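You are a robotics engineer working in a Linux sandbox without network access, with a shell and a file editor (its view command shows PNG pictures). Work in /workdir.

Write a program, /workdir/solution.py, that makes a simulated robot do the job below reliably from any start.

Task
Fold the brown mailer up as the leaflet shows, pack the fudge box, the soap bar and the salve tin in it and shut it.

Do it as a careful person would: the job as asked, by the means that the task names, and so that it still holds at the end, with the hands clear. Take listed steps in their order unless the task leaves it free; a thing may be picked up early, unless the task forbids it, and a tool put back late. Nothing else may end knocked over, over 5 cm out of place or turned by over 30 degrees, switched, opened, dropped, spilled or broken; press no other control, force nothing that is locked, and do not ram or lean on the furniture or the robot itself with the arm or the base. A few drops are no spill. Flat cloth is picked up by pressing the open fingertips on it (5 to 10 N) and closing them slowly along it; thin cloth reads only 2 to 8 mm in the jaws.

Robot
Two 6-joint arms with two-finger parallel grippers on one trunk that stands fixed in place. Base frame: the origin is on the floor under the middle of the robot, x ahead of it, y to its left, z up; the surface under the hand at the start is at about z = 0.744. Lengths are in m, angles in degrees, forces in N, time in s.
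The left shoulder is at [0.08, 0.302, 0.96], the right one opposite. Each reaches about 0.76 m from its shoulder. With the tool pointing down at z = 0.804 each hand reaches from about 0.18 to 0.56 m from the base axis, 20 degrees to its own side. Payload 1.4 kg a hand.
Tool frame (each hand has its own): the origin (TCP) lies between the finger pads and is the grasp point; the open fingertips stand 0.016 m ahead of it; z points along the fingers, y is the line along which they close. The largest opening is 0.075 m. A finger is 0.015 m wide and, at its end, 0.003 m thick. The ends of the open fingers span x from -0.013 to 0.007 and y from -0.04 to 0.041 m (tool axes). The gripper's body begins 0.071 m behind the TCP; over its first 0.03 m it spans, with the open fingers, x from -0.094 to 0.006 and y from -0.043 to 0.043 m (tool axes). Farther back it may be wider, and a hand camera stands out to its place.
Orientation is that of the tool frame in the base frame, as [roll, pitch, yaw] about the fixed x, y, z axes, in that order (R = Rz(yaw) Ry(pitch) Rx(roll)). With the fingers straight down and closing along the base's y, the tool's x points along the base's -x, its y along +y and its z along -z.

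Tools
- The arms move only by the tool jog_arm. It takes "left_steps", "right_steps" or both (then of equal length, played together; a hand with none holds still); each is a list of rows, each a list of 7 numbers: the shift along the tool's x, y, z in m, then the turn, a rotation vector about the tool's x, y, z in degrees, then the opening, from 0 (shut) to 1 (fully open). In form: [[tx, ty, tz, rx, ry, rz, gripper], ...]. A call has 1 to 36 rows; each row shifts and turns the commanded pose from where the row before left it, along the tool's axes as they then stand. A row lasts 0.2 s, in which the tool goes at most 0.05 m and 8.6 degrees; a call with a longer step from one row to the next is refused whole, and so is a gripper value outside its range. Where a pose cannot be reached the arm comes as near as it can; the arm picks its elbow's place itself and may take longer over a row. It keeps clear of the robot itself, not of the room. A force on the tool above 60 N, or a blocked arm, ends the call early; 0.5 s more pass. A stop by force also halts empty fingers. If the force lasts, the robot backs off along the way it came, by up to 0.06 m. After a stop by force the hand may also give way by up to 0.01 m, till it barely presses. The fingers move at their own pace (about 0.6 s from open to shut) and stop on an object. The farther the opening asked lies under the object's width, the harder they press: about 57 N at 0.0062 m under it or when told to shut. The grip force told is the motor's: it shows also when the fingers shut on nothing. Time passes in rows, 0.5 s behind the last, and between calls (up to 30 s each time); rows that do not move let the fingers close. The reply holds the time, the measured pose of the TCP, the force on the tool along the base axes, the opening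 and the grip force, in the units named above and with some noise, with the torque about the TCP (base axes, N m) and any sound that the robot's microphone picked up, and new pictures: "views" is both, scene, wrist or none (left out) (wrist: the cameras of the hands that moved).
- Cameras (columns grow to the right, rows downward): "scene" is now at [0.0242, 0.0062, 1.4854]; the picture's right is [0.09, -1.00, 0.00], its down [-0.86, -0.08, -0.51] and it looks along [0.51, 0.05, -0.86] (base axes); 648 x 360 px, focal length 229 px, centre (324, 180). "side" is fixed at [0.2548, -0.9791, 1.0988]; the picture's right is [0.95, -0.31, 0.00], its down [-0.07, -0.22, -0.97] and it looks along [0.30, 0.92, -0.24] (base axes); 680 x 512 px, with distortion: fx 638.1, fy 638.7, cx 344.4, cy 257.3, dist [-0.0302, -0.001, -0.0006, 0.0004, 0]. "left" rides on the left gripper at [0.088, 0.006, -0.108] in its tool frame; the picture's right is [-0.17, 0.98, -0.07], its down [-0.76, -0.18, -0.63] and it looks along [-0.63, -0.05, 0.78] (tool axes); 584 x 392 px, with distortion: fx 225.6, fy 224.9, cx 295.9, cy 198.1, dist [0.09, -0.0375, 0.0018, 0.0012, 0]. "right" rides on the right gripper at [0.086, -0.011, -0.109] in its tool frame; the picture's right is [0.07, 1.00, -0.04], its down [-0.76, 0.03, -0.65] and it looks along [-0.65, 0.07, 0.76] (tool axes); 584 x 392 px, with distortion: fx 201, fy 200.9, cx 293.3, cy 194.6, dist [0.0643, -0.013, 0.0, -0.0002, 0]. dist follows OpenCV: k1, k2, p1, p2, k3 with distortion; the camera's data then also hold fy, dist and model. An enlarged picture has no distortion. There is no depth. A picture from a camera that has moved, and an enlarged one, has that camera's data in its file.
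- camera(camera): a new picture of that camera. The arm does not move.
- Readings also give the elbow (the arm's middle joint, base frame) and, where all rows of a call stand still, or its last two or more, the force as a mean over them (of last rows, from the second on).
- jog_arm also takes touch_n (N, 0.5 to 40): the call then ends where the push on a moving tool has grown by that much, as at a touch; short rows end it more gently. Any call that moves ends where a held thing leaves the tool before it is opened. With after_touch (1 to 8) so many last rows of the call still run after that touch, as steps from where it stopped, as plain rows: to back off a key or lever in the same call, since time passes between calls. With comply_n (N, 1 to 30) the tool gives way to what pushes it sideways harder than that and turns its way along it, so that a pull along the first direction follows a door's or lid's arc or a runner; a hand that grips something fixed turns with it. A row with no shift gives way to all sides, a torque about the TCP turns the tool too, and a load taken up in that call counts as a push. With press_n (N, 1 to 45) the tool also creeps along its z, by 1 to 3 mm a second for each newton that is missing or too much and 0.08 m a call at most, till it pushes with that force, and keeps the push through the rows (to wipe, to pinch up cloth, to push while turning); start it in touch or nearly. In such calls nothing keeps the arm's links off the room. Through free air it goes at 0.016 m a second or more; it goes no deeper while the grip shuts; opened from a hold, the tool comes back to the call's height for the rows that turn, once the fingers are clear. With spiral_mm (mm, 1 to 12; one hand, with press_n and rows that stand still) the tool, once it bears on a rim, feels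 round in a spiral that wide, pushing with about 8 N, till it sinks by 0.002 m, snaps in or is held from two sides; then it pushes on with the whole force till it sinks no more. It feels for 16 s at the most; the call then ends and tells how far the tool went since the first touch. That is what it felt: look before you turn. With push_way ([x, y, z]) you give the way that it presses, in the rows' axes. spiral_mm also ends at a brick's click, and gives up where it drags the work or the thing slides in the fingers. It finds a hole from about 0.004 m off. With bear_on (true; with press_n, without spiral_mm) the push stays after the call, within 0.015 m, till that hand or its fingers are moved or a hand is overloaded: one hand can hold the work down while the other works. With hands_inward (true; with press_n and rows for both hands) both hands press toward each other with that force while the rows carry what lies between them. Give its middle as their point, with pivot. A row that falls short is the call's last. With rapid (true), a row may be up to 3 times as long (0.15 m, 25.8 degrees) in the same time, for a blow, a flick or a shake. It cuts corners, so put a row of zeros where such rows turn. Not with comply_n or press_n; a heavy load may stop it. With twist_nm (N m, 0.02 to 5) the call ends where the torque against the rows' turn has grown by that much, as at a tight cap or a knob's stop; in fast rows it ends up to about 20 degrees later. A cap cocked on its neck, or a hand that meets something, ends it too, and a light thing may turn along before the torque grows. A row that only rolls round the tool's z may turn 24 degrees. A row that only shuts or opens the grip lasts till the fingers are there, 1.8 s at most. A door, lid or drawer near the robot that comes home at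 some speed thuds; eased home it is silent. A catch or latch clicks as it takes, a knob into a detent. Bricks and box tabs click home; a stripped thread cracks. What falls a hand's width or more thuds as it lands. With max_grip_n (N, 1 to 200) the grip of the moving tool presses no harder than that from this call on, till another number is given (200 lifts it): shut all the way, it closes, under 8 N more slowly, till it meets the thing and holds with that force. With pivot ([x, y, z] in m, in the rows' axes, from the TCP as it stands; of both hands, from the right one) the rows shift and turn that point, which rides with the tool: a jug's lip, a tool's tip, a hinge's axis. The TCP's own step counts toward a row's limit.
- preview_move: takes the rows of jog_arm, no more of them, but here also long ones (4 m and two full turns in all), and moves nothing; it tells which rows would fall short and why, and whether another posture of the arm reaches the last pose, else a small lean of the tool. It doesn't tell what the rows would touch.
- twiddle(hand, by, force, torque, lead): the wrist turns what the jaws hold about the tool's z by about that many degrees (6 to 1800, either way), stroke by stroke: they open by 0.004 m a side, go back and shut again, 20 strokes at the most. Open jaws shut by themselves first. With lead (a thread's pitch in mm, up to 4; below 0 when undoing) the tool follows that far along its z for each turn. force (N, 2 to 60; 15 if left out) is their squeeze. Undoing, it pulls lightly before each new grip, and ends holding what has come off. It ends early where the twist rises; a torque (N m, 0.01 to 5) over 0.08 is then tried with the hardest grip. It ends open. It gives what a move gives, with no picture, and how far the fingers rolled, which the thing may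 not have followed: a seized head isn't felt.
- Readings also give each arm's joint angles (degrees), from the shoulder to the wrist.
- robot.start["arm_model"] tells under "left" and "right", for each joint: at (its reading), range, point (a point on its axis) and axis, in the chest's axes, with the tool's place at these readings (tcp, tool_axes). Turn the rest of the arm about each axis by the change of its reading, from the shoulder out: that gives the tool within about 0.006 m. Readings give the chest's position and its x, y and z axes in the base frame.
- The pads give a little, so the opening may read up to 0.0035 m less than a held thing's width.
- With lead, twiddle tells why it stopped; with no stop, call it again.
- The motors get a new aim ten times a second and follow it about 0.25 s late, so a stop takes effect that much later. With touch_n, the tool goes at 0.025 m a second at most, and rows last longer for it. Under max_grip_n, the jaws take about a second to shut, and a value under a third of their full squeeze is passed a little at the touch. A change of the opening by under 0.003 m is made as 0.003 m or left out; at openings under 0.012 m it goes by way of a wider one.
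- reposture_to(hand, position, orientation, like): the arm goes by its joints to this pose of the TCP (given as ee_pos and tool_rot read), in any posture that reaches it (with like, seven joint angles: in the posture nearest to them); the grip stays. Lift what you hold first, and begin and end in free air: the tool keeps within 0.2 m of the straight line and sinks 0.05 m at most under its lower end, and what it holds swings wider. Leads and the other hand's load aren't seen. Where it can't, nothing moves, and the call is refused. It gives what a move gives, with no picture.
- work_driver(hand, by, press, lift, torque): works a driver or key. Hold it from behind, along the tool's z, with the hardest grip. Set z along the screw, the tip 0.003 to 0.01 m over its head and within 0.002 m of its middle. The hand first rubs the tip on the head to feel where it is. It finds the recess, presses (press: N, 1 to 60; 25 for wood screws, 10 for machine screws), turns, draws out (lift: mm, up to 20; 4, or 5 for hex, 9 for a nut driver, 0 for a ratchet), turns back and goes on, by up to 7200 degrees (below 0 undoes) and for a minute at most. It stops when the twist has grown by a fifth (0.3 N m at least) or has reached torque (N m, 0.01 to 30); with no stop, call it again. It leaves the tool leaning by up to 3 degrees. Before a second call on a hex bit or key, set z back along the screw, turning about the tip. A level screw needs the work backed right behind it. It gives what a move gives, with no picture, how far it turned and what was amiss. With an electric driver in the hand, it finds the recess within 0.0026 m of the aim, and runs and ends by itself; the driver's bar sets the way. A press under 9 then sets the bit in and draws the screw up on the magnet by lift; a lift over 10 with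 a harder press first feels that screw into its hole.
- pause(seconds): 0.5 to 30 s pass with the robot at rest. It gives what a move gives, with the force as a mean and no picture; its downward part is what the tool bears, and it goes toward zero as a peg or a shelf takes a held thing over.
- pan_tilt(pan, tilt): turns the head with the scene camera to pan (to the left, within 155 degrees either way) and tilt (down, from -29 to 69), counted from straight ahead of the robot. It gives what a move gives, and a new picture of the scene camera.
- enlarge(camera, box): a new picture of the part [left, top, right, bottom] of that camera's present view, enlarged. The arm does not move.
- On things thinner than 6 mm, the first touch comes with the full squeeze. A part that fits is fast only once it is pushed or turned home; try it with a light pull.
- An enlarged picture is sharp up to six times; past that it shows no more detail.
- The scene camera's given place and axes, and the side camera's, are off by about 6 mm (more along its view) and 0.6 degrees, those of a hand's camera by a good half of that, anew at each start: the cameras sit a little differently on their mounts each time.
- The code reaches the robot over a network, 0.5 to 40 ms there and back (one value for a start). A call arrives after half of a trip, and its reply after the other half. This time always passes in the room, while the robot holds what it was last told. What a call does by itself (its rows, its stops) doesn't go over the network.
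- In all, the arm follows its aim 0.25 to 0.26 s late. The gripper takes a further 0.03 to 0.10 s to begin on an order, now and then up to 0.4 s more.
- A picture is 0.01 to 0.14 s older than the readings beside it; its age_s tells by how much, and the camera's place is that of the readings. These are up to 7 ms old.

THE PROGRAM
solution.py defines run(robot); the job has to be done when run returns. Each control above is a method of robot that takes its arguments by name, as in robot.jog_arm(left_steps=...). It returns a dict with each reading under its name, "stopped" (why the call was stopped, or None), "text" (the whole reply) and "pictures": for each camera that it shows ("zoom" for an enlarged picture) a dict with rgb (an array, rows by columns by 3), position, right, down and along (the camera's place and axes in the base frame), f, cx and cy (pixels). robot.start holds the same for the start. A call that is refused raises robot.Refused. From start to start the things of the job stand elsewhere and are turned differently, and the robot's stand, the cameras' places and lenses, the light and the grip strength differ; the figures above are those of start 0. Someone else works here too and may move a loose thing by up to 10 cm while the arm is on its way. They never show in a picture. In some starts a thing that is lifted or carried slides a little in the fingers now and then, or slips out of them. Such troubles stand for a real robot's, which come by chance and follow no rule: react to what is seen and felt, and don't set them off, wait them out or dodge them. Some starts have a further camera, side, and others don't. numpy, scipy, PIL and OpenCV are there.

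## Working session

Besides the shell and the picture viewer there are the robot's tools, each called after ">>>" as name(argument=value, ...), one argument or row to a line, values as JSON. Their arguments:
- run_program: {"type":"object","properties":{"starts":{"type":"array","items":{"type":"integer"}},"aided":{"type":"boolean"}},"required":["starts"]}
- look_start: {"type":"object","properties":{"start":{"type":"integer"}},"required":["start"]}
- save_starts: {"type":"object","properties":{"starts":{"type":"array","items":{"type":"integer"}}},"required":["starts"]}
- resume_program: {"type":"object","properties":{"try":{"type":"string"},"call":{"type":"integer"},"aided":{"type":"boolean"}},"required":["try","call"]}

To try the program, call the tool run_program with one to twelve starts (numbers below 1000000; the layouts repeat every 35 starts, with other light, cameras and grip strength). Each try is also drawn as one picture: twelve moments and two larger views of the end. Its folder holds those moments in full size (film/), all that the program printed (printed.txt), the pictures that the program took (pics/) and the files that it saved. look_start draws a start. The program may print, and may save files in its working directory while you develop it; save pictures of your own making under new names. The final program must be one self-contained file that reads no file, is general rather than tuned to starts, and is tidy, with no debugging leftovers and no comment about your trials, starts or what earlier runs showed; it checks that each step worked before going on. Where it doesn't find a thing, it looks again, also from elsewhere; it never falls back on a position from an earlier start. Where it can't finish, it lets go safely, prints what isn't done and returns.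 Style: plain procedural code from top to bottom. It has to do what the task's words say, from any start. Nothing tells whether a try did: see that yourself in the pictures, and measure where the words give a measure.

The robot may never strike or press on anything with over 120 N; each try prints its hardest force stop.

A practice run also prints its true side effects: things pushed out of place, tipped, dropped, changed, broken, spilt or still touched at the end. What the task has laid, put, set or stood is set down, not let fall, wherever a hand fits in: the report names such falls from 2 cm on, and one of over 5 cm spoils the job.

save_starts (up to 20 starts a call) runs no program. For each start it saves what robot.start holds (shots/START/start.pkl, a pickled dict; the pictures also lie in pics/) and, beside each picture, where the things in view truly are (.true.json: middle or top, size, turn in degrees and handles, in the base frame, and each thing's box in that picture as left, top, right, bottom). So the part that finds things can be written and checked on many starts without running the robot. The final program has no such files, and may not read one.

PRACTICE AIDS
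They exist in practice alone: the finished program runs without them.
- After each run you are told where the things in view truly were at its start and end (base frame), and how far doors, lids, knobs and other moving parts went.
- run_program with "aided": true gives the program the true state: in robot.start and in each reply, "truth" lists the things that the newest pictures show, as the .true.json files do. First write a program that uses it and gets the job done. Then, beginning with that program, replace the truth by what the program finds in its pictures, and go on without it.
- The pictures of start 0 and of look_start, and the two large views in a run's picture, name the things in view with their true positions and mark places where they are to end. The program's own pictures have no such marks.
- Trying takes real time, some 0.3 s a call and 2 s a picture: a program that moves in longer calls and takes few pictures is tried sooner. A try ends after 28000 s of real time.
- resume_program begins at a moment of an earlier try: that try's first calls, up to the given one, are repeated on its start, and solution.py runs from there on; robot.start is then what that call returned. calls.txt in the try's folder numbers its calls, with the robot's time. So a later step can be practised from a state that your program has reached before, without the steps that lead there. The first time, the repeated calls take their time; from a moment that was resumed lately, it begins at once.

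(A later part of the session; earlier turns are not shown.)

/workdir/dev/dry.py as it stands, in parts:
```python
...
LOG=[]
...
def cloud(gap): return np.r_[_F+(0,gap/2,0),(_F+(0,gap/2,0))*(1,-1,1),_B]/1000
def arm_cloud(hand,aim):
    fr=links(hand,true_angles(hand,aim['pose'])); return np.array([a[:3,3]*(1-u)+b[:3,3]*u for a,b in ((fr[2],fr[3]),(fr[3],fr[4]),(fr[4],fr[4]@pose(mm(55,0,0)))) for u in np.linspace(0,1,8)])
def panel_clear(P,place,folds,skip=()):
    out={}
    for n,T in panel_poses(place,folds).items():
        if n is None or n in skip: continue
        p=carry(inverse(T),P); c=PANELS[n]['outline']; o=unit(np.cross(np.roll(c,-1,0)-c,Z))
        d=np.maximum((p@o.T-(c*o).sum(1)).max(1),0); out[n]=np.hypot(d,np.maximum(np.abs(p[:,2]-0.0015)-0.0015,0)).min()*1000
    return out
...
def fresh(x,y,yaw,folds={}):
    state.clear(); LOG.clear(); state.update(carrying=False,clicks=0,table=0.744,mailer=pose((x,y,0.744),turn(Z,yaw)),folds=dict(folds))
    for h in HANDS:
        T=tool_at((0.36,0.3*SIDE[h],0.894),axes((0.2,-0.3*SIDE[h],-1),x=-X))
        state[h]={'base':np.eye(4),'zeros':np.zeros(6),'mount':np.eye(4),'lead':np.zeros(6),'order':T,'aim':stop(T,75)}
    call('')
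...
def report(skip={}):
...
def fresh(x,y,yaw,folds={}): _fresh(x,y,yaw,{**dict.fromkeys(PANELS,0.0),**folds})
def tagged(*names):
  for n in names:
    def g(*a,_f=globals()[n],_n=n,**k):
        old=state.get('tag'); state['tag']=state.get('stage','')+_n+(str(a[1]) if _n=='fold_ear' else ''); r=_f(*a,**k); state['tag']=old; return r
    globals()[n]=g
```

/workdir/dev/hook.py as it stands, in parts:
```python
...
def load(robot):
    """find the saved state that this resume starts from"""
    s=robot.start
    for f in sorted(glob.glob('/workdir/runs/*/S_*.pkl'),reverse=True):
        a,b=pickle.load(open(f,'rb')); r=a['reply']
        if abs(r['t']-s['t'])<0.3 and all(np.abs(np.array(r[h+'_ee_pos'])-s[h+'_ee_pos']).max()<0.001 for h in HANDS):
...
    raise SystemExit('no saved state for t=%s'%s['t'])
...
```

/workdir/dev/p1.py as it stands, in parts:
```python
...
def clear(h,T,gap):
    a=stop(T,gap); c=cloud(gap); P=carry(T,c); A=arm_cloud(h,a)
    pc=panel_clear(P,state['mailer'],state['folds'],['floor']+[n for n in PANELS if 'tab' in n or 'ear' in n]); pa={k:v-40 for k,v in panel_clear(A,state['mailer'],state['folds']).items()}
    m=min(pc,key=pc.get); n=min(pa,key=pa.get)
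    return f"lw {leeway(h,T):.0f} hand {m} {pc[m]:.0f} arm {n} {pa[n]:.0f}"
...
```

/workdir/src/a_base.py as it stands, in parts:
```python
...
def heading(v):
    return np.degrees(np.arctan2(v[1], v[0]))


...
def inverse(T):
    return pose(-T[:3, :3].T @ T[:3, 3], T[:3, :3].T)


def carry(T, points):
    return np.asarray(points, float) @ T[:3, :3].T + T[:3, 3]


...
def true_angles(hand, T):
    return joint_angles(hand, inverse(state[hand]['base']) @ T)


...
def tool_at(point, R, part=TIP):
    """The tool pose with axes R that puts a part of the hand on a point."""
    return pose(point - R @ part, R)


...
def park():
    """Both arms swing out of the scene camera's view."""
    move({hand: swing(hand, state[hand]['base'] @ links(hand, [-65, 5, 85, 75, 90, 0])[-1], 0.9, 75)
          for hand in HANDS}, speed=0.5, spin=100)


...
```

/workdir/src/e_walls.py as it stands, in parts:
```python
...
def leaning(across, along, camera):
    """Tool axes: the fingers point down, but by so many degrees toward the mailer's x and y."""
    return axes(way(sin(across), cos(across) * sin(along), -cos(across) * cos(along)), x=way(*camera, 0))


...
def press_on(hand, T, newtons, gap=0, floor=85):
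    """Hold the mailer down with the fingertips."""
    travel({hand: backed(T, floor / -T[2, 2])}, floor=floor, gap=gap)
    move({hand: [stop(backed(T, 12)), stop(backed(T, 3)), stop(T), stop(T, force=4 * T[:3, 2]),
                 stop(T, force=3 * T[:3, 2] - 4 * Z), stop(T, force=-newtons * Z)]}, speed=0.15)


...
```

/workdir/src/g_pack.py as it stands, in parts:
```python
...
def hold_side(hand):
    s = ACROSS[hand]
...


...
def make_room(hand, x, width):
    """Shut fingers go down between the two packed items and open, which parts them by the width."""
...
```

```bash
cd /workdir && cat src/g_pack.py src/h_lid.py src/i_run.py dev/hook.py; cat dev/L.sh dev/v.sh
```

```text
# ---------------------------------------------------------------- packing

def hold_side(hand):
    s = ACROSS[hand]
    press_on(hand, tool_at(on(s * 95, 0, 68.5), leaning(-s * 33, 5, (0, -1))), 28, floor=45)


def inside_box(x):
    """The tool pose that stands an item on the box's floor, so many mm from the middle, its length toward the lid."""
    return grip_pose(state['mailer'] @ pose(mm(x, -1, 0) + (CARD + TALL) * Z, turn(Z, 90)), PACKING_PITCH[0])


def over_box(x):
    return pose(way(0, -0.025, 0.08)) @ inside_box(x)


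def leave_box(hand, x):
    move({hand: [stop(over_box(x))]})
    stand_by(hand)


def put_in(name, x):
    """Bring an item into the box. False if it wasn't gripped, or slipped out on the way."""
    taken = pick_up(name, PACKING_PITCH)
    if taken is None:
        return False
    hand = taken[0]
    if fly(hand, raised(aside(hand, over_box(x)), -45)):
        observe({})
        path = [aside(hand, over_box(x)), over_box(x)] + [raised(inside_box(x), up) for up in (78, 74, 70, 55, 40, 26)]
        if move({hand: [stop(T) for T in path]}):
            look(hand)
            set_down(hand, inside_box(x))
            leave_box(hand, x)
            return True
    open_and_rise(hand, 50)
    return False


def make_room(hand, x, width):
    """Shut fingers go down between the two packed items and open, which parts them by the width."""
    T = raised(inside_box(x), 1)
    travel({hand: over_box(x)}, floor=80, gap=0)
    move({hand: [stop(raised(T, up)) for up in (60, 30, 22, 14, 7, 0)] + [stop(T, gap) for gap in np.linspace(0, width - 10, 10)]},
         wait=0.6)
    look(hand)
    open_and_rise(hand, width - 20)
    leave_box(hand, x)


def pack_goods():
    """The fudge box and the soap bar go in first. They are parted, and the tin goes between them."""
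    for name, x in (('fudge box', -31), ('soap bar', 31), ('salve tin', 0)):
        for _ in range(7):
            if name in state['packed']:
                break
            find_item(name)
            choice = choose_grip(name, state['goods'][name]['pose'], PACKING_PITCH)
            if choice is None:
                put_aside(name)
                continue
            observe({})
            hold_side(OTHER[choice[0]])
            if name == 'salve tin':
                fudge, soap, tin = (1000 * state['goods'][name]['size'][1] for name in GOODS)
                x = (fudge - soap) / 2
                observe({})
                make_room(choice[0], x, min(tin + 16, 160 - fudge - soap)); goods()
            if put_in(name, x):
                state['packed'].append(name)
            let_go(OTHER[choice[0]])
            observe({}); inbox()
        require(name in state['packed'], f'the {name} cannot be packed')


# ---------------------------------------------------------------- shutting

def fold_wing(hand, top=160):
    """One finger brings the wing round, the other backs the lid, and they squeeze the crease till it stays."""
    s, name, R = ACROSS[hand], hand + ' wing', from_side(hand, 0, 60, 0)

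    def at(angle, load=1.0, clear=0):
        load = load * min(1, angle / 18)
        folds = {'lid': state['folds']['lid'] + 12 * load * max(0, cos(angle)), name: angle}
        poses = panel_poses(state['mailer'], {**state['folds'], **folds})
        point = carry(poses[name], mm(s * 126, 182, -clear))
        gap = 1000 * carry(inverse(poses['lid']), point)[2] + np.interp(angle, (0, 60, 100, 130), (0, 20, 14, 0))
        force = 3.1 * load * (poses[name][:3, 2] - way(0, 1, 0) * max(0, -cos(angle)))
        part = pad(R, way(0, -1, 0), max(gap, 0) + np.interp(angle, (10, 110), (8, 0)))
        return dict(stop(tool_at(point, R, part), max(gap, 0), force, part), folds=folds)

    outside = pose(way(s * 0.045, 0, 0.015))
    travel({hand: outside @ at(0, 0, 25)['pose']}, gap=0)
    work(hand, [at(0, 0, 25)] + [at(a) for a in np.linspace(0, 60, 11)]); look(hand)
    work(hand, [at(a) for a in np.linspace(66, 108, 8)]); look(hand)
    work(hand, [at(a) for a in np.linspace(114, top, 8)], wait=4); look(hand)
    work(hand, [at(a, np.interp(a, (90, top), (0, 0.6))) for a in np.linspace(top - 10, 55, 9)]
         + [stop(outside @ at(55, 0)['pose'])])


def fold_wings():
    for hand in ('right', 'left'):
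        name = hand + ' wing'
        for _ in range(3):
            if state['folds'][name] < 84:
                hold_front(OTHER[hand])
                fold_wing(hand)
                stand_by(hand)
                observe({name: 93})
                release(OTHER[hand])
        require(state['folds'][name] > 80, f'the {name} does not stay folded')


def tuck_stop(hand, lid, tuck, load=1.0, clear=0):
    """The stop at which shut fingers, on the tuck flap's edge or face, hold the lid and the flap at their angles."""
    s, folds = ACROSS[hand], {'lid': lid, 'tuck': tuck}
    poses = panel_poses(state['mailer'], {**state['folds'], **folds})
    R = leaning(0, np.interp(lid + tuck, (100, 170), (84, 50)), (s, 0))
    up = 20 if lid + tuck < 96 else 0
    part = pad(R, -Z, np.interp(lid + tuck, (110, 170), (4, 0)) + 0.3 * up) - mm(0, 0, up)
    point = carry(poses['tuck'], mm(0, 276.7 + up, 0)) + mm(0, 0, clear)
    levers = [np.cross(way(1, 0, 0), point - carry(poses[name], PANELS[name]['crease'])) for name in folds]
    moments = (0.2 * np.clip(lid / 18, 0, 1), 0.23 * np.clip((tuck - state['folds']['tuck']) / 18, 0, 1))
    force = load * np.linalg.lstsq(levers, moments, rcond=None)[0]
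    return dict(stop(tool_at(point, R, part), 0, force, part), folds=folds)


def bend_tuck(hand):
    """Level fingers press on the edge of the upright tuck flap, which bends it and leaves the lid standing."""
    lid, tuck = state['folds']['lid'], state['folds']['tuck']
    travel({hand: tuck_stop(hand, lid, tuck, 0, 35)['pose']}, floor=150, gap=0)
    work(hand, [tuck_stop(hand, lid, tuck, 0, c) for c in (15, 7, 2)]
         + [tuck_stop(hand, np.interp(a, (60, 110), (lid, 8)), a, 0.8) for a in np.arange(tuck, 113, 4)], wait=2)
    look2(hand)
    work(hand, [tuck_stop(hand, a / 20, a, (a - 50) / 120) for a in range(100, 49, -10)] + [tuck_stop(hand, 0, 50, 0, 35)])


def cage_stop(hand, lid, tuck, loads=(1, 1), wider=0.0, clear=0):
    """The stop at which one fingertip on the tuck flap and one behind the lid hold both at their angles."""
    s, folds = ACROSS[hand], {'lid': lid, 'tuck': tuck}
    poses = panel_poses(state['mailer'], {**state['folds'], **folds})
    R = leaning(-s * 40, np.interp(lid, (20, 65), (0, 28)), (s, 0))
    point = carry(poses['tuck'], mm(s * 10, 274, -clear))
    gap = 1000 * carry(inverse(poses['lid']), point)[2] / abs(R[:, 1] @ poses['lid'][:3, 2]) + wider
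    on_tuck = loads[0] * 0.12 / 0.0354
    on_lid = loads[1] * max(0, 0.26 * min(1, lid / 18) - on_tuck * (0.0354 + 0.1146 * cos(tuck))) / 0.085
    part = pad(R, way(0, -1, 0), gap) + mm(6, 0, 0)
    force = on_tuck * poses['tuck'][:3, 2] + on_lid * poses['lid'][:3, 2]
    return dict(stop(tool_at(point, R, part), gap, force, part), folds=folds)


def tuck_in(hand):
    lid, tuck = state['folds']['lid'], state['folds']['tuck']
    first = cage_stop(hand, lid, tuck, (0, 0), 14)
    travel({hand: raised(first['pose'], 35)}, floor=150, gap=first['gap'])
    steer(hand, [dict(first, pose=raised(first['pose'], 8))]
          + [cage_stop(hand, lid + u * (16 - lid), tuck + u * (120 - tuck), (u, u * u), 14 * (1 - u * u)) for u in np.linspace(0, 1, 9)]
          + [cage_stop(hand, a, 120) for a in (*range(20, 57, 4), 59, 62, 64, 66, 68)], 5)
    last = state[hand]['aim']
    R = last['pose'][:3, :3]
    spot = carry(inverse(panel_poses(state['mailer'], {**state['folds'], 'lid': 68})['lid']) @ last['pose'],
                 pad(R, way(0, 1, 0), last['gap']) + mm(6, 0, 0))

    def pressing(angle, gap, newtons):
        P = panel_poses(state['mailer'], {**state['folds'], 'lid': angle})['lid']
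        R = leaning(-ACROSS[hand] * 40, np.interp(angle, (68, 88), (28, 0)), (ACROSS[hand], 0))
        part = pad(R, way(0, 1, 0), gap) + mm(6, 0, 0)
        return dict(stop(tool_at(carry(P, spot), R, part), gap, newtons * P[:3, 2], part), folds={'lid': angle, 'tuck': 100})

    work(hand, [pressing(68, g, 3) for g in (48, 54, 60)]); look2(hand)
    work(hand, [pressing(a, 60, 3) for a in range(70, 91, 2)] + [pressing(90, 60, f) for f in (6, 9, 12)], wait=5); look2(hand)
    work(hand, [pressing(90, 60, 2), pressing(85, 60, 0), pressing(60, 60, 0)], wait=2); look2(hand)


def lid_angle(hand):
    """How far the lid is shut, as a hand's camera sees it from the side."""
    travel({hand: tool_at(on(ACROSS[hand] * 110, 0, 220), from_side(hand, 0, 40, 0))}, gap=75)
    move({hand: [state[hand]['aim']]}, wait=0.4, views='wrist')
    _, folds, _ = fit_mailer(*hand_camera(hand), {'lid': 90, 'tuck': 88})
    print('side view',abbr(folds)); pickle.dump((hand_camera(hand),{k:v for k,v in state.items() if k not in('robot','inside','room','scene')}),open(f"H_{DEV['n']}.pkl",'wb')); some('lid','tuck')
    return folds['back wall'] + folds['lid'] - 90


def shut_lid():
    hold_side('left')
    for _ in range(3):
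        if state['folds']['tuck'] < 52:
            bend_tuck('right')
            stand_by('right')
            observe({'tuck': 65})
    require(state['folds']['tuck'] > 45, 'the tuck flap does not stay bent')
    tuck_in('right')
    let_go(*HANDS)
    require(lid_angle('right') > 85, 'the lid does not stay shut')
    park()


# ---------------------------------------------------------------- the job

def get_ready():
    park()
    survey()
    for hand in HANDS:
        calibrate(hand)
    chart_table()


def retreat():
    """After trouble, the hands stop pressing, put back what they carry, let go and leave the work."""
    for hand in HANDS:
        settle(hand)
    if state['carrying']:
        hand, grip = state['carrying']
        T = state[hand]['aim']['pose'].copy()
        T[2, 3] = state['table'] + 0.1
        if move({hand: [stop(T), stop(aside(hand, T))]}) and fly(hand, raised(grip, 40)):
            set_down(hand, grip)
        state['carrying'] = None
    for hand in HANDS:
        set_gap(hand, max(26, 1000 * opening(hand)), max_grip_n=200)
    let_go(*HANDS)
    park()


STEPS = (
    (get_ready, 'finding the flat mailer'),
    (clear_table, 'making room for it'),
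    (lay_square, 'laying it square'),
    (fold_front_wall, 'raising the front wall'),
    (fold_back_wall, 'raising the back wall'),
    (fold_ears, 'folding the ears in'),
    (fold_sides, 'rolling the side walls over them'),
    (pack_goods, 'packing the goods'),
    (fold_wings, "folding the lid's wings"),
    (shut_lid, 'shutting the lid'),
)


def run(robot):
    take_over(robot)
    done, setbacks = 0, 0
    while done < len(STEPS) and setbacks < 3:
        try:
            if setbacks and done > 2:
                observe(dict(state['folds']))
            STEPS[done][0]()
            done, setbacks = done + 1, 0
        except (RuntimeError, robot.Refused) as trouble:
            print(f'Trouble in {STEPS[done][1]}: {trouble}')
            setbacks += 1
            try:
                retreat()
            except (RuntimeError, robot.Refused) as trouble:
                print(f'Trouble in drawing back: {trouble}')
    if done < len(STEPS):
        print('Not done: ' + ', '.join(words for _, words in STEPS[done:]) + '.')
# dev harness: exec'd by the dev solution.py
import glob,pickle,time,os,traceback
for _f in sorted(glob.glob('/workdir/src/*.py')): exec(compile(open(_f).read(),_f,'exec'))
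np.set_printoptions(precision=4,suppress=True,linewidth=170,legacy='1.25')
DEV={'n':0,'truth':{},'t0':time.time()}
_call=call
def short(n): return n.replace('brown mailer ','').replace('brown mailer','floor').replace('lid wing','wing').replace('tuck flap','tuck')
def call(name,**kw):
    r=_call(name,**kw); DEV['n']+=1; DEV['last']=r
    DEV['truth'].update({short(t['name']):t for t in r.get('truth') or []})
    if name in('jog_arm','pause'):
        odd=[l for l in r['text'].split('\n') if not l.startswith(('t:','left_','right_','chest','head','left joints','right joints'))]
        if odd or r['stopped']: print(DEV['n'],'NOTE',str(odd)[:230],r['stopped'])
    return r
def true_folds(): return {k:v['now'] for k,v in DEV['truth'].items() if 'now' in v}
def abbr(d): return ' '.join(''.join(w[0] for w in k.split())+f'={v:.0f}' for k,v in d.items() if abs(v)>0.9)
def truth(tag=''):
    call('camera',camera='scene'); b=DEV['truth'].get('floor')
    print(DEV['n'],tag,f"t={state['reply']['t']:.0f}",(b['centre'],b['yaw'],b['tilt']) if b else '',abbr(true_folds()))
def where(hand,tag=''):
    a=state[hand]['aim']; T=tool_pose(hand); Mi=inverse(state['mailer']); r=state['reply']
    p=carry(Mi@T,a['part'])*1000
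    print(DEV['n'],tag,hand,'at',np.round(p,1),'err',np.round(p-carry(Mi@a['pose'],a['part'])*1000,1),'F',np.round(-Mi[:3,:3]@r.get(hand+'_mean force',r[hand+'_force']),1),'gap',round(opening(hand)*1000,1),'q',np.round(true_angles(hand,T)))
def side(point=(0,0,40),radius=0.16,cam='side'):
    pic=DEV['cams'].get(cam) if cam=='side' else state['scene']
    if pic is None: return
    P=carry(state['mailer'],mm(*point)); C=camera_pose(pic); size=np.array(pic['rgb'].shape[1::-1])
    half=size*np.clip(pic['f']*radius/carry(inverse(C),P)[2]/size[1],1/12,1/2); m=np.clip(pixels(pic,C,P),half,size-half)
    return call('enlarge',camera=cam,box=[int(round(v)) for v in (*(m-half),*(m+half))])
def save(tag):
    pickle.dump(({k:v for k,v in state.items() if k!='robot'},DEV),open(f"S_{tag}.pkl",'wb')); print('SAVED',tag,'at call',DEV['n'],f"t={state['reply']['t']:.0f} real={time.time()-DEV['t0']:.0f}")
def load(robot):
    """find the saved state that this resume starts from"""
    s=robot.start
    for f in sorted(glob.glob('/workdir/runs/*/S_*.pkl'),reverse=True):
        a,b=pickle.load(open(f,'rb')); r=a['reply']
        if abs(r['t']-s['t'])<0.3 and all(np.abs(np.array(r[h+'_ee_pos'])-s[h+'_ee_pos']).max()<0.001 for h in HANDS):
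            state.clear(); state.update(carrying=False,clicks=0,goods={},locked=[],packed=[]); state.update(a,robot=robot); DEV.update(b,t0=time.time()); print('resumed',f); return
    raise SystemExit('no saved state for t=%s'%s['t'])
def begin(robot):
    DEV['cams']=robot.start['pictures']; _take(robot)
def mark(tag):
    call('pause',seconds=0.5); save(tag)
_lb=locate_blank
def locate_blank():
    _lb(); M=state['mailer']; print(DEV['n'],'blank',np.round(M[:2,3]*1000),round(heading(M[:,0]),1),end=' | ')
_fa=fit_arm
def fit_arm(hand,s):
    a=_fa(hand,s); e=np.array([np.concatenate(offset(true_pose(hand,q,a),c@inverse(m@a['mount']))) for q,m,c in s]); print(hand,len(s),'rms',np.round(e.std(0)[:3]*1000,1)); return a
_mv=move
def move(paths,*a,**k):
    r=_mv(paths,*a,**k)
    if DEV.get('trace'):
        for h in paths:
            if DEV['trace'] in (1,h): where(h)
    return r
def eye(hand,part,radius=0.012):
    pic=DEV['cams'][hand]; mount=DEV.setdefault('mount'+hand,None)
    if mount is None:
        pic=call('camera',camera=hand)['pictures'][hand]; mount=DEV['mount'+hand]=inverse(read_pose(hand))@camera_pose(pic)
    size=np.array(pic['rgb'].shape[1::-1]); half=size*np.clip(pic['f']*radius/carry(inverse(mount),part)[2]/size[1],1/16,1/2); m=np.clip(pixels(pic,mount,part),half,size-half)
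    return call('enlarge',camera=hand,box=[int(round(v)) for v in (*(m-half),*(m+half))])
def true_place():
    """mailer pose from the true middles of the flat panels (truth frame)"""
    call('camera',camera='scene'); T=DEV['truth']; fo=true_folds(); P=panel_poses(np.eye(4),fo); seen=[short(t['name']) for t in DEV['last']['truth']]
    a=[];b=[]
    for n in seen:
        if n in PANELS:
            o=PANELS[n]['outline']; c=(o.min(0)+o.max(0))/2
            a.append(carry(P[n],c)); b.append(T[n]['centre'])
    a=np.array(a);b=np.array(b); A=a-a.mean(0);B=b-b.mean(0); yaw=np.degrees(np.arctan2((A[:,0]*B[:,1]-A[:,1]*B[:,0]).sum(),(A[:,:2]*B[:,:2]).sum()))
    R=turn(Z,yaw); return pose(b.mean(0)-R@a.mean(0),R)
def cheat():
    T=true_place()
    if 'world' not in DEV: DEV['world']=state['mailer']@inverse(T)
    M=DEV['world']@T; M[2,3]=state['table']; d=inverse(state['mailer'])@M; state['mailer']=M; state['folds']={**dict.fromkeys(PANELS,0.0),**true_folds()}
    print(DEV['n'],f"t={state['reply']['t']:.0f} cheat: moved",np.round(d[:2,3]*1000,1),round(heading(d[:,0]),1),abbr(state['folds']))
def some(*keys):
    if 'side' in DEV['cams']: call('camera',camera='side')
    call('camera',camera='scene'); f=true_folds(); print('    ',' '.join(''.join(w[0] for w in k.split())+f'={v:.0f}' for k,v in f.items() if any(q in k for q in keys)))
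def look(h): where(h); side((ACROSS[h]*90,0,80),0.14); some(h,'t wall','k wall','lid')
def look2(h): where(h); side((0,0,110),0.17); some('lid','tuck','wing','k wall')
def wrapf(name,after):
    f=globals()[name]
    def g(*a,**k):
        r=f(*a,**k); after(r,*a,**k); return r
    globals()[name]=g
def _item(it): return None if it is None else (it['name'],np.round(it['pose'][:2,3]*1000),round(heading(it['pose'][:,0])),np.round(it['size']*1000),round(it['doubt'],1))
def now(): return f"{DEV['n']} t={state['reply']['t']:.0f}"
wrapf('see_item',lambda r,*a,**k: print(now(),'see',a[0],_item(r)))
wrapf('pick_up',lambda r,*a,**k: print(now(),'pick',a[0],r and (r[0],round(opening(r[0])*1000,1))))
wrapf('set_down',lambda r,*a,**k: print(now(),'set',r,np.round(a[1][:2,3]*1000)))
wrapf('plan_push',lambda r,*a,**k: print(now(),'push',r and (r[0],np.round(state['expected'][:2,3]*1000),round(heading(state['expected'][:,0]),1))))
_observe=observe; _fm=fit_mailer
def fit_mailer(pic,cam,e):
    DEV['view']=(pic,cam); r=_fm(pic,cam,e); DEV['match']=r[2]; return r
def observe(expected):
    import inspect
    tag=inspect.stack()[1].function; prior=(state['mailer'].copy(),dict(state['folds']))
    try: _observe(expected)
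    finally:
        d=inverse(prior[0])@state['mailer']; f=state['folds']; pic,cam=DEV.pop('view'); M,tf,seen=state['mailer'],f,[]
        line=f"{tag} {now()} moved {d[0,3]*1000:.0f},{d[1,3]*1000:.0f},{heading(d[:,0]):.1f} "+abbr({k:v for k,v in f.items() if k in expected or abs(v-prior[1][k])>3})+(f" match {DEV['match']:.2f}" if DEV['match']<0.985 else '')
        if DEV['truth']:
            T=true_place(); seen=[short(t['name']) for t in DEV['last']['truth']]
            M=DEV.setdefault('world',state['mailer']@inverse(T))@T; M[2,3]=state['table']; e=inverse(M)@state['mailer']; tf={**f,**true_folds()}
            line+=f" | err {e[0,3]*1000:.1f},{e[1,3]*1000:.1f},{heading(e[:,0]):.1f} true "+' '.join(''.join(w[0] for w in k.split())+f'={tf[k]:.0f}' for k in f if k in seen and abs(f[k]-tf[k])>3)
        print(line)
        pickle.dump(dict(tag=tag,pic=pic,cam=cam,prior=prior,expected=expected,mailer=M,folds=tf,seen=seen,truth=DEV['truth'],world=DEV.get('world'),
            state={k:v for k,v in state.items() if k not in('robot','inside','room','scene')}),open(f"V_{DEV['n']:03d}_{tag}.pkl",'wb'))
def goods():
    if not DEV['truth']: return
    T=true_place()
    print('   goods',[(n.split()[0],np.round(carry(inverse(T),t['centre'])*1000).astype(int).tolist(),round(wrap(t['yaw']-heading(T[:,0]))),t['tilt']) for n,t in DEV['truth'].items() if n in GOODS])
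def inbox():
    v=close_up(on(0,0,30),0.11); goods(); pickle.dump((v,state['mailer'],state['goods'],DEV['truth'],DEV.get('world')),open(f"B_{DEV['n']}.pkl",'wb'))
def quiet():
    for n in ('look','look2','where','some'): globals()[n]=lambda *a,**k:None
def F(n): return state['folds'].get(n,0)
STAGES='cal clear laid front back ears box packed wings shut'.split()
_run=run; _STEPS=STEPS; _take=take_over
import builtins
def tolog():
    def p(*a,**k):
        with open('log.txt','a') as f: builtins.print(*a,**k,file=f)
        if a and a[0]=='FAILED': builtins.print(*a,**k)
    globals()['print']=p
def flow(robot,a='cal',b='shut'):
    tolog()
    def stage(tag,f):
        def g():
            try: f()
            except Exception as e:
                print('FAILED',tag,now(),repr(e),[f'{f.name}:{f.lineno}' for f in traceback.extract_tb(e.__traceback__)][1:-1]); raise
            if tag=='laid' and DEV['truth']: DEV['world']=state['mailer']@inverse(true_place())
            if tag=='shut' and DEV['truth']: some('lid','tuck','t wall','k wall','top')
            mark(tag)
        return g
    globals()['STEPS']=[(stage(t,f) if STAGES.index(a)<=i<=STAGES.index(b) else (lambda:None),w) for i,(t,(f,w)) in enumerate(zip(STAGES,_STEPS))]
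    globals()['take_over']=begin if a=='cal' else load
    _run(robot)
def load2(robot,f):
    a,b=pickle.load(open('/workdir/runs/'+f+'.pkl','rb')); state.clear(); state.update(a,robot=robot); DEV.update(b,t0=time.time()); call('pause',seconds=0.5)
    for h in HANDS: settle(h)
#!/bin/bash
# L.sh run [from] [to] [width]; W=1 keeps the where lines
sed -n "/${2:-.}/,/${3:-NEVER}/p" /workdir/runs/$1/log.txt | { [ -n "$W" ] && cat || grep -v " at \["; } | sed 's/ q \[.*//; s/  */ /g; s/ [a-z]*=-\?0\b//g; s/ real=.*//; s/ true $//; s/array//g; s/fold_//' | cut -c1-${4:-170}
#!/bin/bash
# v.sh cols scale [grep] [sed range] [run]
R=${5:-$(ls -d /workdir/runs/* | tail -1)}
rm -f /workdir/pics/m.png
python3 /workdir/dev/mont.py /workdir/pics/m.png $1 $2 $(ls $R/pics/*.png | grep -v /000_ | grep -E "${3:-.}" | sed -n "${4:-p}")
```

```bash
cd /workdir && W=1 dev/L.sh 109_start28 "SAVED box" | head -50; ls runs/109_start28 | head -80 | tr '\n' ' '; sed -n 443,520p runs/109_start28/calls.txt | cut -c1-110
```

```text
SAVED box at call 443 t=595
447 t=598 see fudge box ('fudge box', ([416., 428.]), 81, ([87., 40.]), 4.8)
pack_goods 449 t=598 moved -1,0,0.0 | err 0.7,0.7,-88.2
453 t=608 see fudge box ('fudge box', ([417., 431.]), 80, ([85., 40.]), 7.4)
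456 t=613 pick fudge box ('left', 39.2)
put_in 459 t=614 moved -21,2,5.3 | err -0.2,0.4,0.1 true lwt=83 liw=96
461 left at [-34.4 1.3 32.4] err [-3.4 -2.3 -3.5] F [-1.2 0. -2.1] gap 39.2
 bw=90 l=-4 rwt=88 lbe=90 fw=91 lfe=90 low=90 lwt=83 liw=96
466 t=622 set True [404. 52.]
pack_goods 472 t=627 moved 0,0,0.0 | err -0.3,0.3,0.2 true lwt=83 liw=96
 goods [('fudge', [-31, 1, 13], 90, 0), ('soap', [-382, 182, 9], 152, 0), ('salve', [661, -33, 9], -68, 0)]
478 t=630 see soap bar ('soap bar', ([550., 417.]), 69, ([63., 41.]), 4.5)
pack_goods 480 t=630 moved 0,0,0.0 | err -0.0,0.7,-82.9
484 t=640 see soap bar ('soap bar', ([552., 422.]), 69, ([62., 40.]), 3.2)
487 t=645 pick soap bar ('left', 42.0)
put_in 492 t=647 moved -15,-75,44.0 fw=94 bw=98 l=-8 t=4 lw=-24 rw=124 | err -3.4,-1.4,0.1 true fw=91 bw=90 l=-2 lw=2 rw=-1
494 left at [34.6 4.5 40.3] err [3.6 0.9 4.3] F [ 0.6 -0.4 -2. ] gap 42.0
 bw=91 l=8 rwt=88 lw=2 lbe=90 fw=91 lfe=90 low=90 lwt=83 liw=97
499 t=658 set True [358. 2.]
pack_goods 509 t=663 moved -632,-0,0.0 | err -271.5,708.2,-55.1 true fw=91 l=1 t=22 lwt=83 rw=-2
FAILED packed 510 t=663 RuntimeError('the mailer is not as it should be') ['pack_goods:74', 'observe:100', 'observe:113']
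Trouble in packing the goods: the mailer is not as it should be
run 523 t=673 moved 0,0,0.0 fw=94 bw=98 l=-8 t=4 lfe=90 lbe=90 low=90 lwt=90 liw=90 lw=-24 rfe=90 rbe=90 row=90 rwt=90 riw=90 rw=124 | err -272.8,707.8,-55.0 true lwt=83
Trouble in packing the goods: the mailer is not as it should be
530 NOTE ['right hand out of reach, approached as far as the arm can: row 2 (row 2: joint 4 at its end (1 is at the shoulder); short by 0.013 m and 1.0 degrees)'] None
532 NOTE ['left hand out of reach, approached as far as the arm can: row 2 (row 2: joint 4 at its end (1 is at the shoulder); short by 0.031 m and 6.0 degrees)'] None
Trouble in drawing back: an arm fell short
run 539 t=684 moved 0,0,0.0 fw=94 bw=98 l=-8 t=4 lfe=90 lbe=90 low=90 lwt=90 liw=90 lw=-24 rfe=90 rbe=90 row=90 rwt=90 riw=90 rw=124 | err -458.4,604.4,-38.9
Trouble in packing the goods: the mailer is not as it should be
Not done: packing the goods, folding the lid's wings, shutting the lid.
B_475.pkl S_back.pkl S_box.pkl S_cal.pkl S_clear.pkl S_ears.pkl S_front.pkl S_laid.pkl V_203_fold_front_wall.pkl V_216_fold_back_wall.pkl V_240_fold_back_wall.pkl V_251_shift_mailer.pkl V_258_slide.pkl V_268_set_ears.pkl V_278_set_ears.pkl V_285_release.pkl V_292_slide.pkl V_302_set_ears.pkl V_312_set_ears.pkl V_319_release.pkl V_327_slide.pkl V_333_right_back_wall.pkl V_347_raise_side.pkl V_375_release.pkl V_388_fold_sides.pkl V_395_slide.pkl V_409_raise_side.pkl V_429_release.pkl V_442_fold_sides.pkl V_450_pack_goods.pkl V_460_put_in.pkl V_473_pack_goods.pkl V_481_pack_goods.pkl V_493_put_in.pkl V_510_pack_goods.pkl V_524_run.pkl V_540_run.pkl calls.txt film film.png log.txt pics printed.txt solution.py 443 595.1 s pause
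444 598.0 s jog_arm
445 598.1 s camera
446 598.1 s enlarge
447 598.3 s enlarge
448 598.5 s camera
449 598.5 s enlarge
450 598.8 s camera
451 602.1 s jog_arm
452 604.6 s jog_arm
453 607.8 s jog_arm
454 609.6 s jog_arm
455 611.7 s jog_arm
456 612.8 s jog_arm
457 614.2 s jog_arm
458 614.2 s camera
459 614.2 s enlarge
460 614.6 s camera
461 618.0 s jog_arm
462 618.0 s enlarge
463 618.0 s camera
464 618.1 s camera
465 619.6 s jog_arm
466 621.7 s jog_arm
467 622.5 s jog_arm
468 624.1 s jog_arm
469 626.2 s jog_arm
470 627.4 s jog_arm
471 627.4 s camera
472 627.4 s enlarge
473 627.7 s camera
474 627.7 s enlarge
475 627.8 s camera
476 630.1 s jog_arm
477 630.1 s camera
478 630.2 s enlarge
479 630.4 s camera
480 630.4 s enlarge
481 630.6 s camera
482 634.0 s jog_arm
483 636.5 s jog_arm
484 639.9 s jog_arm
485 641.4 s jog_arm
486 643.5 s jog_arm
487 644.7 s jog_arm
488 646.8 s jog_arm
489 646.8 s camera
490 646.9 s enlarge
491 647.4 s camera
492 647.5 s enlarge
493 648.8 s camera
494 653.3 s jog_arm
495 653.4 s enlarge
496 653.4 s camera
497 653.4 s camera
498 655.6 s jog_arm
499 657.7 s jog_arm
500 658.4 s jog_arm
501 660.1 s jog_arm
502 662.3 s jog_arm
503 663.4 s jog_arm
504 663.4 s camera
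505 663.5 s enlarge
506 663.8 s camera
507 663.8 s enlarge
508 664.1 s camera
509 664.2 s enlarge
510 664.5 s camera
511 665.3 s reposture_to
512 666.0 s reposture_to
513 667.1 s jog_arm
514 668.5 s jog_arm
515 670.0 s jog_arm
516 670.9 s jog_arm
517 673.3 s jog_arm
518 673.3 s camera
519 673.3 s enlarge
520 673.7 s camera
```

```bash
cd /workdir && cat dev/dry.py; cat dev/p4.py
```

```text
# offline checker: runs the program's moves without a robot; logs leeway and clearances
import glob
for _f in sorted(glob.glob('/workdir/src/*.py')): exec(compile(open(_f).read(),_f,'exec'))
from scipy.spatial import cKDTree
np.set_printoptions(precision=3,suppress=True,linewidth=170)
LOG=[]
def _box(x,y,z,d=8):
    g=[np.linspace(a,b,max(2,int((b-a)/d)+1)) for a,b in (x,y,z)]; P=np.stack(np.meshgrid(*g),-1).reshape(-1,3)
    return P[np.any([(P[:,i]==g[i][0])|(P[:,i]==g[i][-1]) for i in range(3)],0)]
_F=[]
for h in (0,3,6,10,14,18,23,28,34,40,47,54,62,67,73):
    lo=np.interp(h,(0,40,62,73),(-9.5,-47,-95,-100)); t=np.interp(h,(0,28,73),(2.3,6.5,27))
    for x in np.linspace(lo,4,max(3,int((4-lo)/5))):
        for y in (0,t/2,t): _F.append((x,y,16-h))
_F=np.array(_F)
_B=np.r_[_box((-94,6),(-48,48),(-87,-57)),_box((-76,-12),(-32,32),(-200,-87),12),_box((76,112),(-22,22),(-135,-92)),_box((6,80),(-8,8),(-125,-110))]
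def cloud(gap): return np.r_[_F+(0,gap/2,0),(_F+(0,gap/2,0))*(1,-1,1),_B]/1000
def arm_cloud(hand,aim):
    fr=links(hand,true_angles(hand,aim['pose'])); return np.array([a[:3,3]*(1-u)+b[:3,3]*u for a,b in ((fr[2],fr[3]),(fr[3],fr[4]),(fr[4],fr[4]@pose(mm(55,0,0)))) for u in np.linspace(0,1,8)])
def panel_clear(P,place,folds,skip=()):
    out={}
    for n,T in panel_poses(place,folds).items():
        if n is None or n in skip: continue
        p=carry(inverse(T),P); c=PANELS[n]['outline']; o=unit(np.cross(np.roll(c,-1,0)-c,Z))
        d=np.maximum((p@o.T-(c*o).sum(1)).max(1),0); out[n]=np.hypot(d,np.maximum(np.abs(p[:,2]-0.0015)-0.0015,0)).min()*1000
    return out
_nr=next_row
def next_row(hand,aim):
    r=_nr(hand,aim); LOG.append((hand,aim,state[hand]['order'],state[OTHER[hand]]['aim'],state['mailer'],dict(state['folds']),state.get('tag'))); return r
def call(name,**kw):
    r={'stopped':None,'text':'','t':0}
    for h in HANDS:
        q=true_angles(h,state[h]['aim']['pose']); T=links(h,q-sag(h,q))[-1]
        r.update({h+'_ee_pos':T[:3,3],h+'_tool_rot':Rotation.from_matrix(T[:3,:3]).as_euler('xyz',True),h+'_opening':state[h]['aim']['gap']/1000})
    state['reply']=r; return r
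def fresh(x,y,yaw,folds={}):
    state.clear(); LOG.clear(); state.update(carrying=False,clicks=0,table=0.744,mailer=pose((x,y,0.744),turn(Z,yaw)),folds=dict(folds))
    for h in HANDS:
        T=tool_at((0.36,0.3*SIDE[h],0.894),axes((0.2,-0.3*SIDE[h],-1),x=-X))
        state[h]={'base':np.eye(4),'zeros':np.zeros(6),'mount':np.eye(4),'lead':np.zeros(6),'order':T,'aim':stop(T,75)}
    call('')
def worst():
    return min((min(leeway(h,a['pose']),leeway(h,o)),h,t,tuple(np.round(true_angles(h,o)).astype(int).tolist())) for h,a,o,_,_,_,t in LOG)
def report(skip={}):
    tags=[]
    for e in LOG:
        if (e[6],e[0]) not in tags: tags.append((e[6],e[0]))
    for t,h in tags:
        E=[e for e in LOG if (e[6],e[0])==(t,h)]; hh=[];tb=[];pc={}
        lw=min((min(leeway(h,e[1]['pose']),leeway(h,e[2])),np.round(true_angles(h,e[2])).astype(int).tolist()) for e in E)
        for _,a,o,b,M,fo,_ in E:
            c=cloud(a['gap']); P=carry(a['pose'],c); Q=carry(b['pose'],cloud(b['gap'])); tq=cKDTree(Q); A=arm_cloud(h,a)
            hh.append(1000*min(tq.query(P)[0].min(),tq.query(A)[0].min()-0.04,cKDTree(arm_cloud(OTHER[h],b)).query(A)[0].min()-0.08)); tb.append(1000*(P[c[:,2]<-0.03,2].min()-0.744))
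            for n,v in panel_clear(P[c[:,2]<0.005],M,{**fo,**a.get('folds',{})},skip.get(t,())).items(): pc[n]=min(v,pc.get(n,999))
            for n,v in panel_clear(A,M,{**fo,**a.get('folds',{})}).items(): pc['ARM '+n]=min(v-40,pc.get('ARM '+n,999))
            tb.append(1000*(A[:,2].min()-0.744)-40)
        print(t,h,len(E),'leeway %.0f'%lw[0],lw[1],'hands %.0f table %.0f'%(min(hh),min(tb)),{n:round(v) for n,v in pc.items() if v<12})
def some(*a): pass
def true_folds(): return dict.fromkeys(PANELS,0)
def where(*a): pass
def eye(*a): pass
def side(*a): pass
def look(*a): pass
def look2(*a): pass
def observe(e): state['folds'].update(e)
_fresh=fresh
def fresh(x,y,yaw,folds={}): _fresh(x,y,yaw,{**dict.fromkeys(PANELS,0.0),**folds})
def tagged(*names):
  for n in names:
    def g(*a,_f=globals()[n],_n=n,**k):
        old=state.get('tag'); state['tag']=state.get('stage','')+_n+(str(a[1]) if _n=='fold_ear' else ''); r=_f(*a,**k); state['tag']=old; return r
    globals()[n]=g
import pickle
exec(open('/workdir/dev/dry.py').read())
a,_=pickle.load(open('runs/107_start28/S_clear.pkl','rb')); state.update(a)
for x,y,yaw in ((0.395,0.009,8.2),(0.396,-0.023,1.7)):
    state['mailer']=pose((x,y,state['table']),turn(Z,yaw)); h,P=plan_push(wall_place())
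    for T in P:
        q=true_angles(h,T); fr=links(h,q); J=np.array([torques(h,fr,carry(fr[-1],TIP),f) for f in np.eye(3)])
        print(h,carry(T,TIP),np.round(q),round(leeway(h,T)),'lowest',np.round(1000*(carry(T,cloud(0))[cloud(0)[:,2]<-0.01,2].min()-state['table'])),np.round(1000*(arm_cloud(h,stop(T))[:,2].min()-state['table'])),np.linalg.svd(J[:,:3])[1])
```

```bash
cd /workdir && cat > dev/p5.py <<'E'
import pickle
exec(open('/workdir/dev/dry.py').read())
a,_=pickle.load(open('runs/109_start28/S_box.pkl','rb'))
print(a['mailer'][:3,3],heading(a['mailer'][:,0]),{k:round(v) for k,v in a['folds'].items() if abs(v)>1})
tagged('travel','press_on','let_go')
for h in HANDS:
    fresh(*a['mailer'][:2,3],heading(a['mailer'][:,0]),a['folds']); park(); LOG.clear()
    hold_side(h); 
    for e in LOG[::1]:
        P=carry(e[1]['pose'],cloud(e[1]['gap'])); c=panel_clear(P,e[4],e[5]); A=panel_clear(arm_cloud(h,e[1]),e[4],e[5])
        n=min(c,key=c.get); m=min(A,key=A.get)
        if h=='right': print(e[6],np.round(carry(inverse(e[4])@e[1]['pose'],TIP)*1000),n,round(c[n]),m,round(A[m]-40),np.round(true_angles(h,e[1]['pose'])),e[1]['gap'])
    report()
E
python3 dev/p5.py; python3 - <<'E'
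import pickle,cv2,numpy as np
ims=[pickle.load(open(f'/workdir/runs/109_start28/V_{n}.pkl','rb'))['pic']['rgb'] for n in ('450_pack_goods','460_put_in','481_pack_goods','493_put_in')]
cv2.imwrite('/workdir/pics/m.png',np.vstack([np.hstack(ims[:2]),np.hstack(ims[2:])])[...,::-1])
E
```

```text
[0.414 0.001 0.739] -88.5 {'front wall': 89, 'back wall': 90, 'lid': -4, 'tuck': 24, 'left front ear': 90, 'left back ear': 90, 'left outer wall': 90, 'left wall top': 90, 'left inner wall': 90, 'right front ear': 90, 'right back ear': 90, 'right outer wall': 90, 'right wall top': 90, 'right inner wall': 90, 'right wing': 2}
travel left 11 leeway 6 [-44, 28, 54, 82, 90, 0] hands 544 table 144 {}
press_on left 10 leeway 55 [13, 29, 105, 32, 59, 20] hands 534 table 99 {'lid': 10, 'left wing': 0}
travel [ 582. -184.  281.] front wall 387 right front ear 430 [-57.  11.  78.  76.  90.   1.] 75.0
travel [ 583. -132.  281.] front wall 381 front wall 424 [-50.  18.  69.  78.  90.   1.] 75.0
travel [584. -79. 281.] front wall 379 front wall 392 [-45.  28.  55.  82.  90.   0.] 75.0
travel [561. -57. 262.] front wall 363 front wall 391 [-41.  27.  61.  78.  87.   1.] 37.5
travel [537. -34. 243.] front wall 347 front wall 381 [-38.  27.  66.  73.  84.   2.] 0.0
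travel [508. -18. 224.] front wall 327 right wing 366 [-35.  26.  72.  69.  80.   4.] 0.0
travel [479.  -3. 206.] right wing 306 right wing 345 [-32.  26.  77.  64.  77.   5.] 0.0
travel [414.  13. 171.] right wing 250 right wing 301 [-26.  24.  88.  55.  71.   7.] 0.0
travel [347.  11. 140.] right wing 197 right wing 258 [-20.  23. 100.  47.  64.  10.] 0.0
travel [281.  -8. 114.] right wing 151 right wing 217 [-14.  22. 111.  38.  58.  12.] 0.0
travel [229.  -7. 114.] right wing 103 right wing 158 [ -5.  23. 109.  38.  58.  13.] 0.0
travel [176.  -5. 114.] right wing 58 right wing 120 [  3.  25. 106.  38.  58.  14.] 0.0
travel [124.  -4. 114.] right wing 12 lid 89 [ 11.  29. 100.  40.  58.  14.] 0.0
press_on [113.  -2.  96.] right wing 0 lid 76 [ 13.  31. 101.  36.  59.  16.] 0.0
press_on [102.  -1.  79.] right wing 0 right wing 59 [ 14.  34. 101.  32.  59.  18.] 0.0
press_on [97. -0. 71.] right wing 0 right wing 50 [ 15.  35. 101.  30.  59.  19.] 0.0
press_on [95. -0. 69.] right wall top 0 right wing 47 [ 15.  35. 102.  30.  59.  19.] 0.0
press_on [95. -0. 69.] right wall top 0 right wing 47 [ 15.  35. 102.  30.  59.  19.] 0.0
press_on [95. -0. 69.] right wall top 0 right wing 47 [ 15.  35. 102.  30.  59.  19.] 0.0
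press_on [95. -0. 69.] right wall top 0 right wing 47 [ 15.  35. 102.  30.  59.  19.] 0.0
press_on [95. -0. 69.] right wall top 0 right wing 47 [ 15.  35. 102.  30.  59.  19.] 0.0
press_on [95. -0. 69.] right wall top 0 right wing 47 [ 15.  35. 102.  30.  59.  19.] 0.0
press_on [95. -0. 69.] right wall top 0 right wing 47 [ 15.  35. 102.  30.  59.  19.] 0.0
travel right 13 leeway 6 [-44, 28, 54, 82, 90, 0] hands 544 table 144 {'right wing': 12}
press_on right 10 leeway 52 [13, 31, 101, 36, 59, 16] hands 533 table 99 {'lid': 10, 'right wing': 0}
```

View /workdir/pics/m.png

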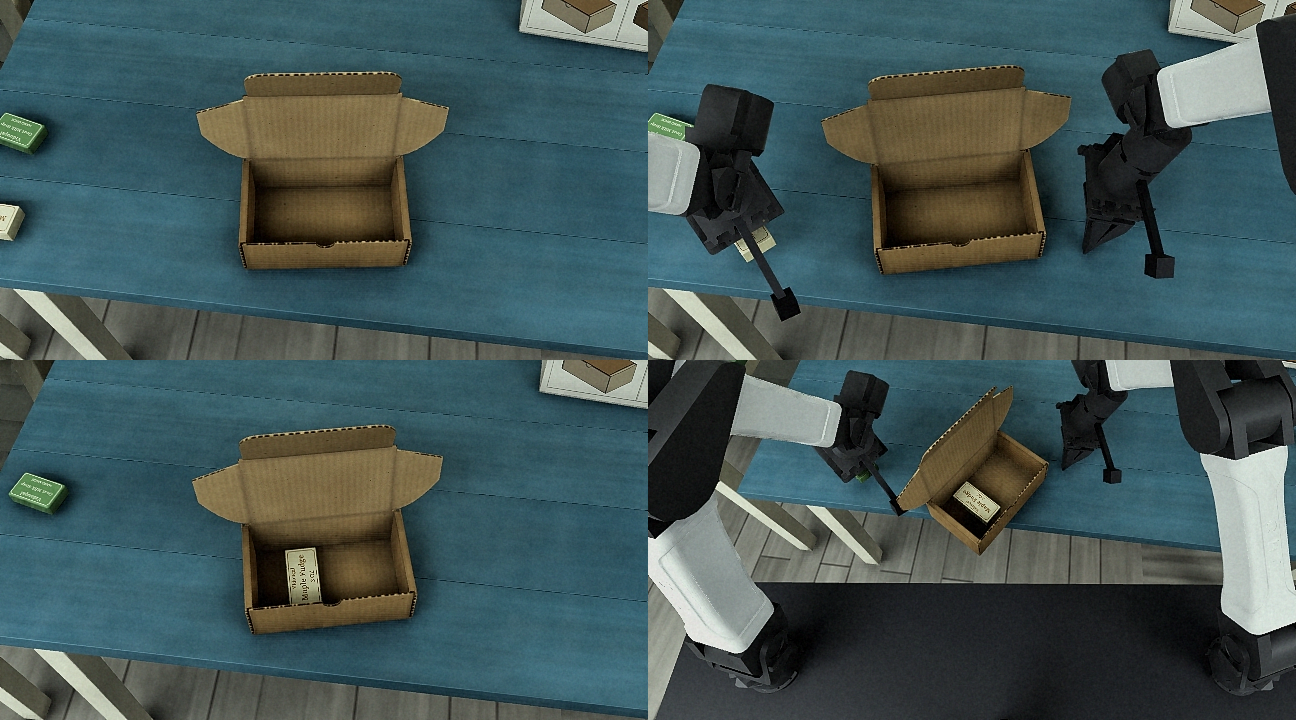

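```bash
cd /workdir && cat > dev/p5.py <<'E'
import pickle
exec(open('/workdir/dev/dry.py').read())
a,_=pickle.load(open('runs/109_start28/S_box.pkl','rb'))
tagged('press_on','make_room','bend_tuck','tuck_in')
def goods(): pass
for y,ac,al,cam,gap in ((-10,33,22,None,0),(0,33,28,None,0),(-10,30,28,None,0),(-12,42,12,1,40),(-5,35,20,1,40)):
  print('---',y,ac,al,cam,gap)
  for h in ('right',):
    s=ACROSS[h]
    fresh(0.41,0,-90,a['folds']); park(); LOG.clear()
    press_on(h, tool_at(on(s * 95, y, 68.5), leaning(-s * ac, al, (s,0) if cam else (0, -1))), 28, gap=gap,floor=45)
    P=carry(state[h]['aim']['pose'],cloud(gap)); c=panel_clear(P,state['mailer'],state['folds']); print(round(c['right wing']),round(c['lid']))
    make_room(OTHER[h],0,70)
    report()
E
python3 dev/p5.py
```

```text
--- -10 33 22 None 0
3 27
press_on right 22 leeway 6 [-44, 28, 54, 82, 90, 0] hands 530 table 95 {'right outer wall': 10, 'right wall top': 10, 'right wing': 3}
make_room left 46 leeway 6 [-44, 28, 54, 82, 90, 0] hands 38 table 33 {'front wall': 11}
--- 0 33 28 None 0
1 31
press_on right 23 leeway 6 [-44, 28, 54, 82, 90, 0] hands 531 table 91 {'right outer wall': 9, 'right wall top': 9, 'right wing': 1}
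make_room left 46 leeway 6 [-44, 28, 54, 82, 90, 0] hands 40 table 33 {'front wall': 11}
--- -10 30 28 None 0
13 32
press_on right 23 leeway 0 [19, 27, 137, 12, 82, 29] hands 526 table 94 {'right outer wall': 9, 'right wall top': 9}
make_room left 46 leeway 6 [-44, 28, 54, 82, 90, 0] hands 38 table 33 {'front wall': 11}
--- -12 42 12 1 40
35 48
press_on right 27 leeway 6 [-44, 28, 54, 82, 90, 0] hands 521 table 67 {'right outer wall': 8, 'right wall top': 8}
make_room left 46 leeway 6 [-44, 28, 54, 82, 90, 0] hands 3 table 33 {'front wall': 11}
--- -5 35 20 1 40
39 43
press_on right 23 leeway 6 [-44, 28, 54, 82, 90, 0] hands 508 table 82 {'right front ear': 10, 'right outer wall': 6, 'right wall top': 6, 'right inner wall': 9}
make_room left 46 leeway 6 [-44, 28, 54, 82, 90, 0] hands -7 table 33 {'front wall': 11}
```

```bash
cd /workdir && ls runs/*/B_*.pkl; python3 - <<'E'
import pickle,cv2,numpy as np,glob
ims=[pickle.load(open(f,'rb'))[0][0]['rgb'][:,110:540] for f in sorted(glob.glob('/workdir/runs/*/B_*.pkl'))]
ims=(ims+[0*ims[0]]*6)[:6]
cv2.imwrite('/workdir/pics/m.png',np.vstack([np.hstack(ims[:3]),np.hstack(ims[3:])])[...,::-1])
E
```

```text
runs/109_start28/B_475.pkl
```

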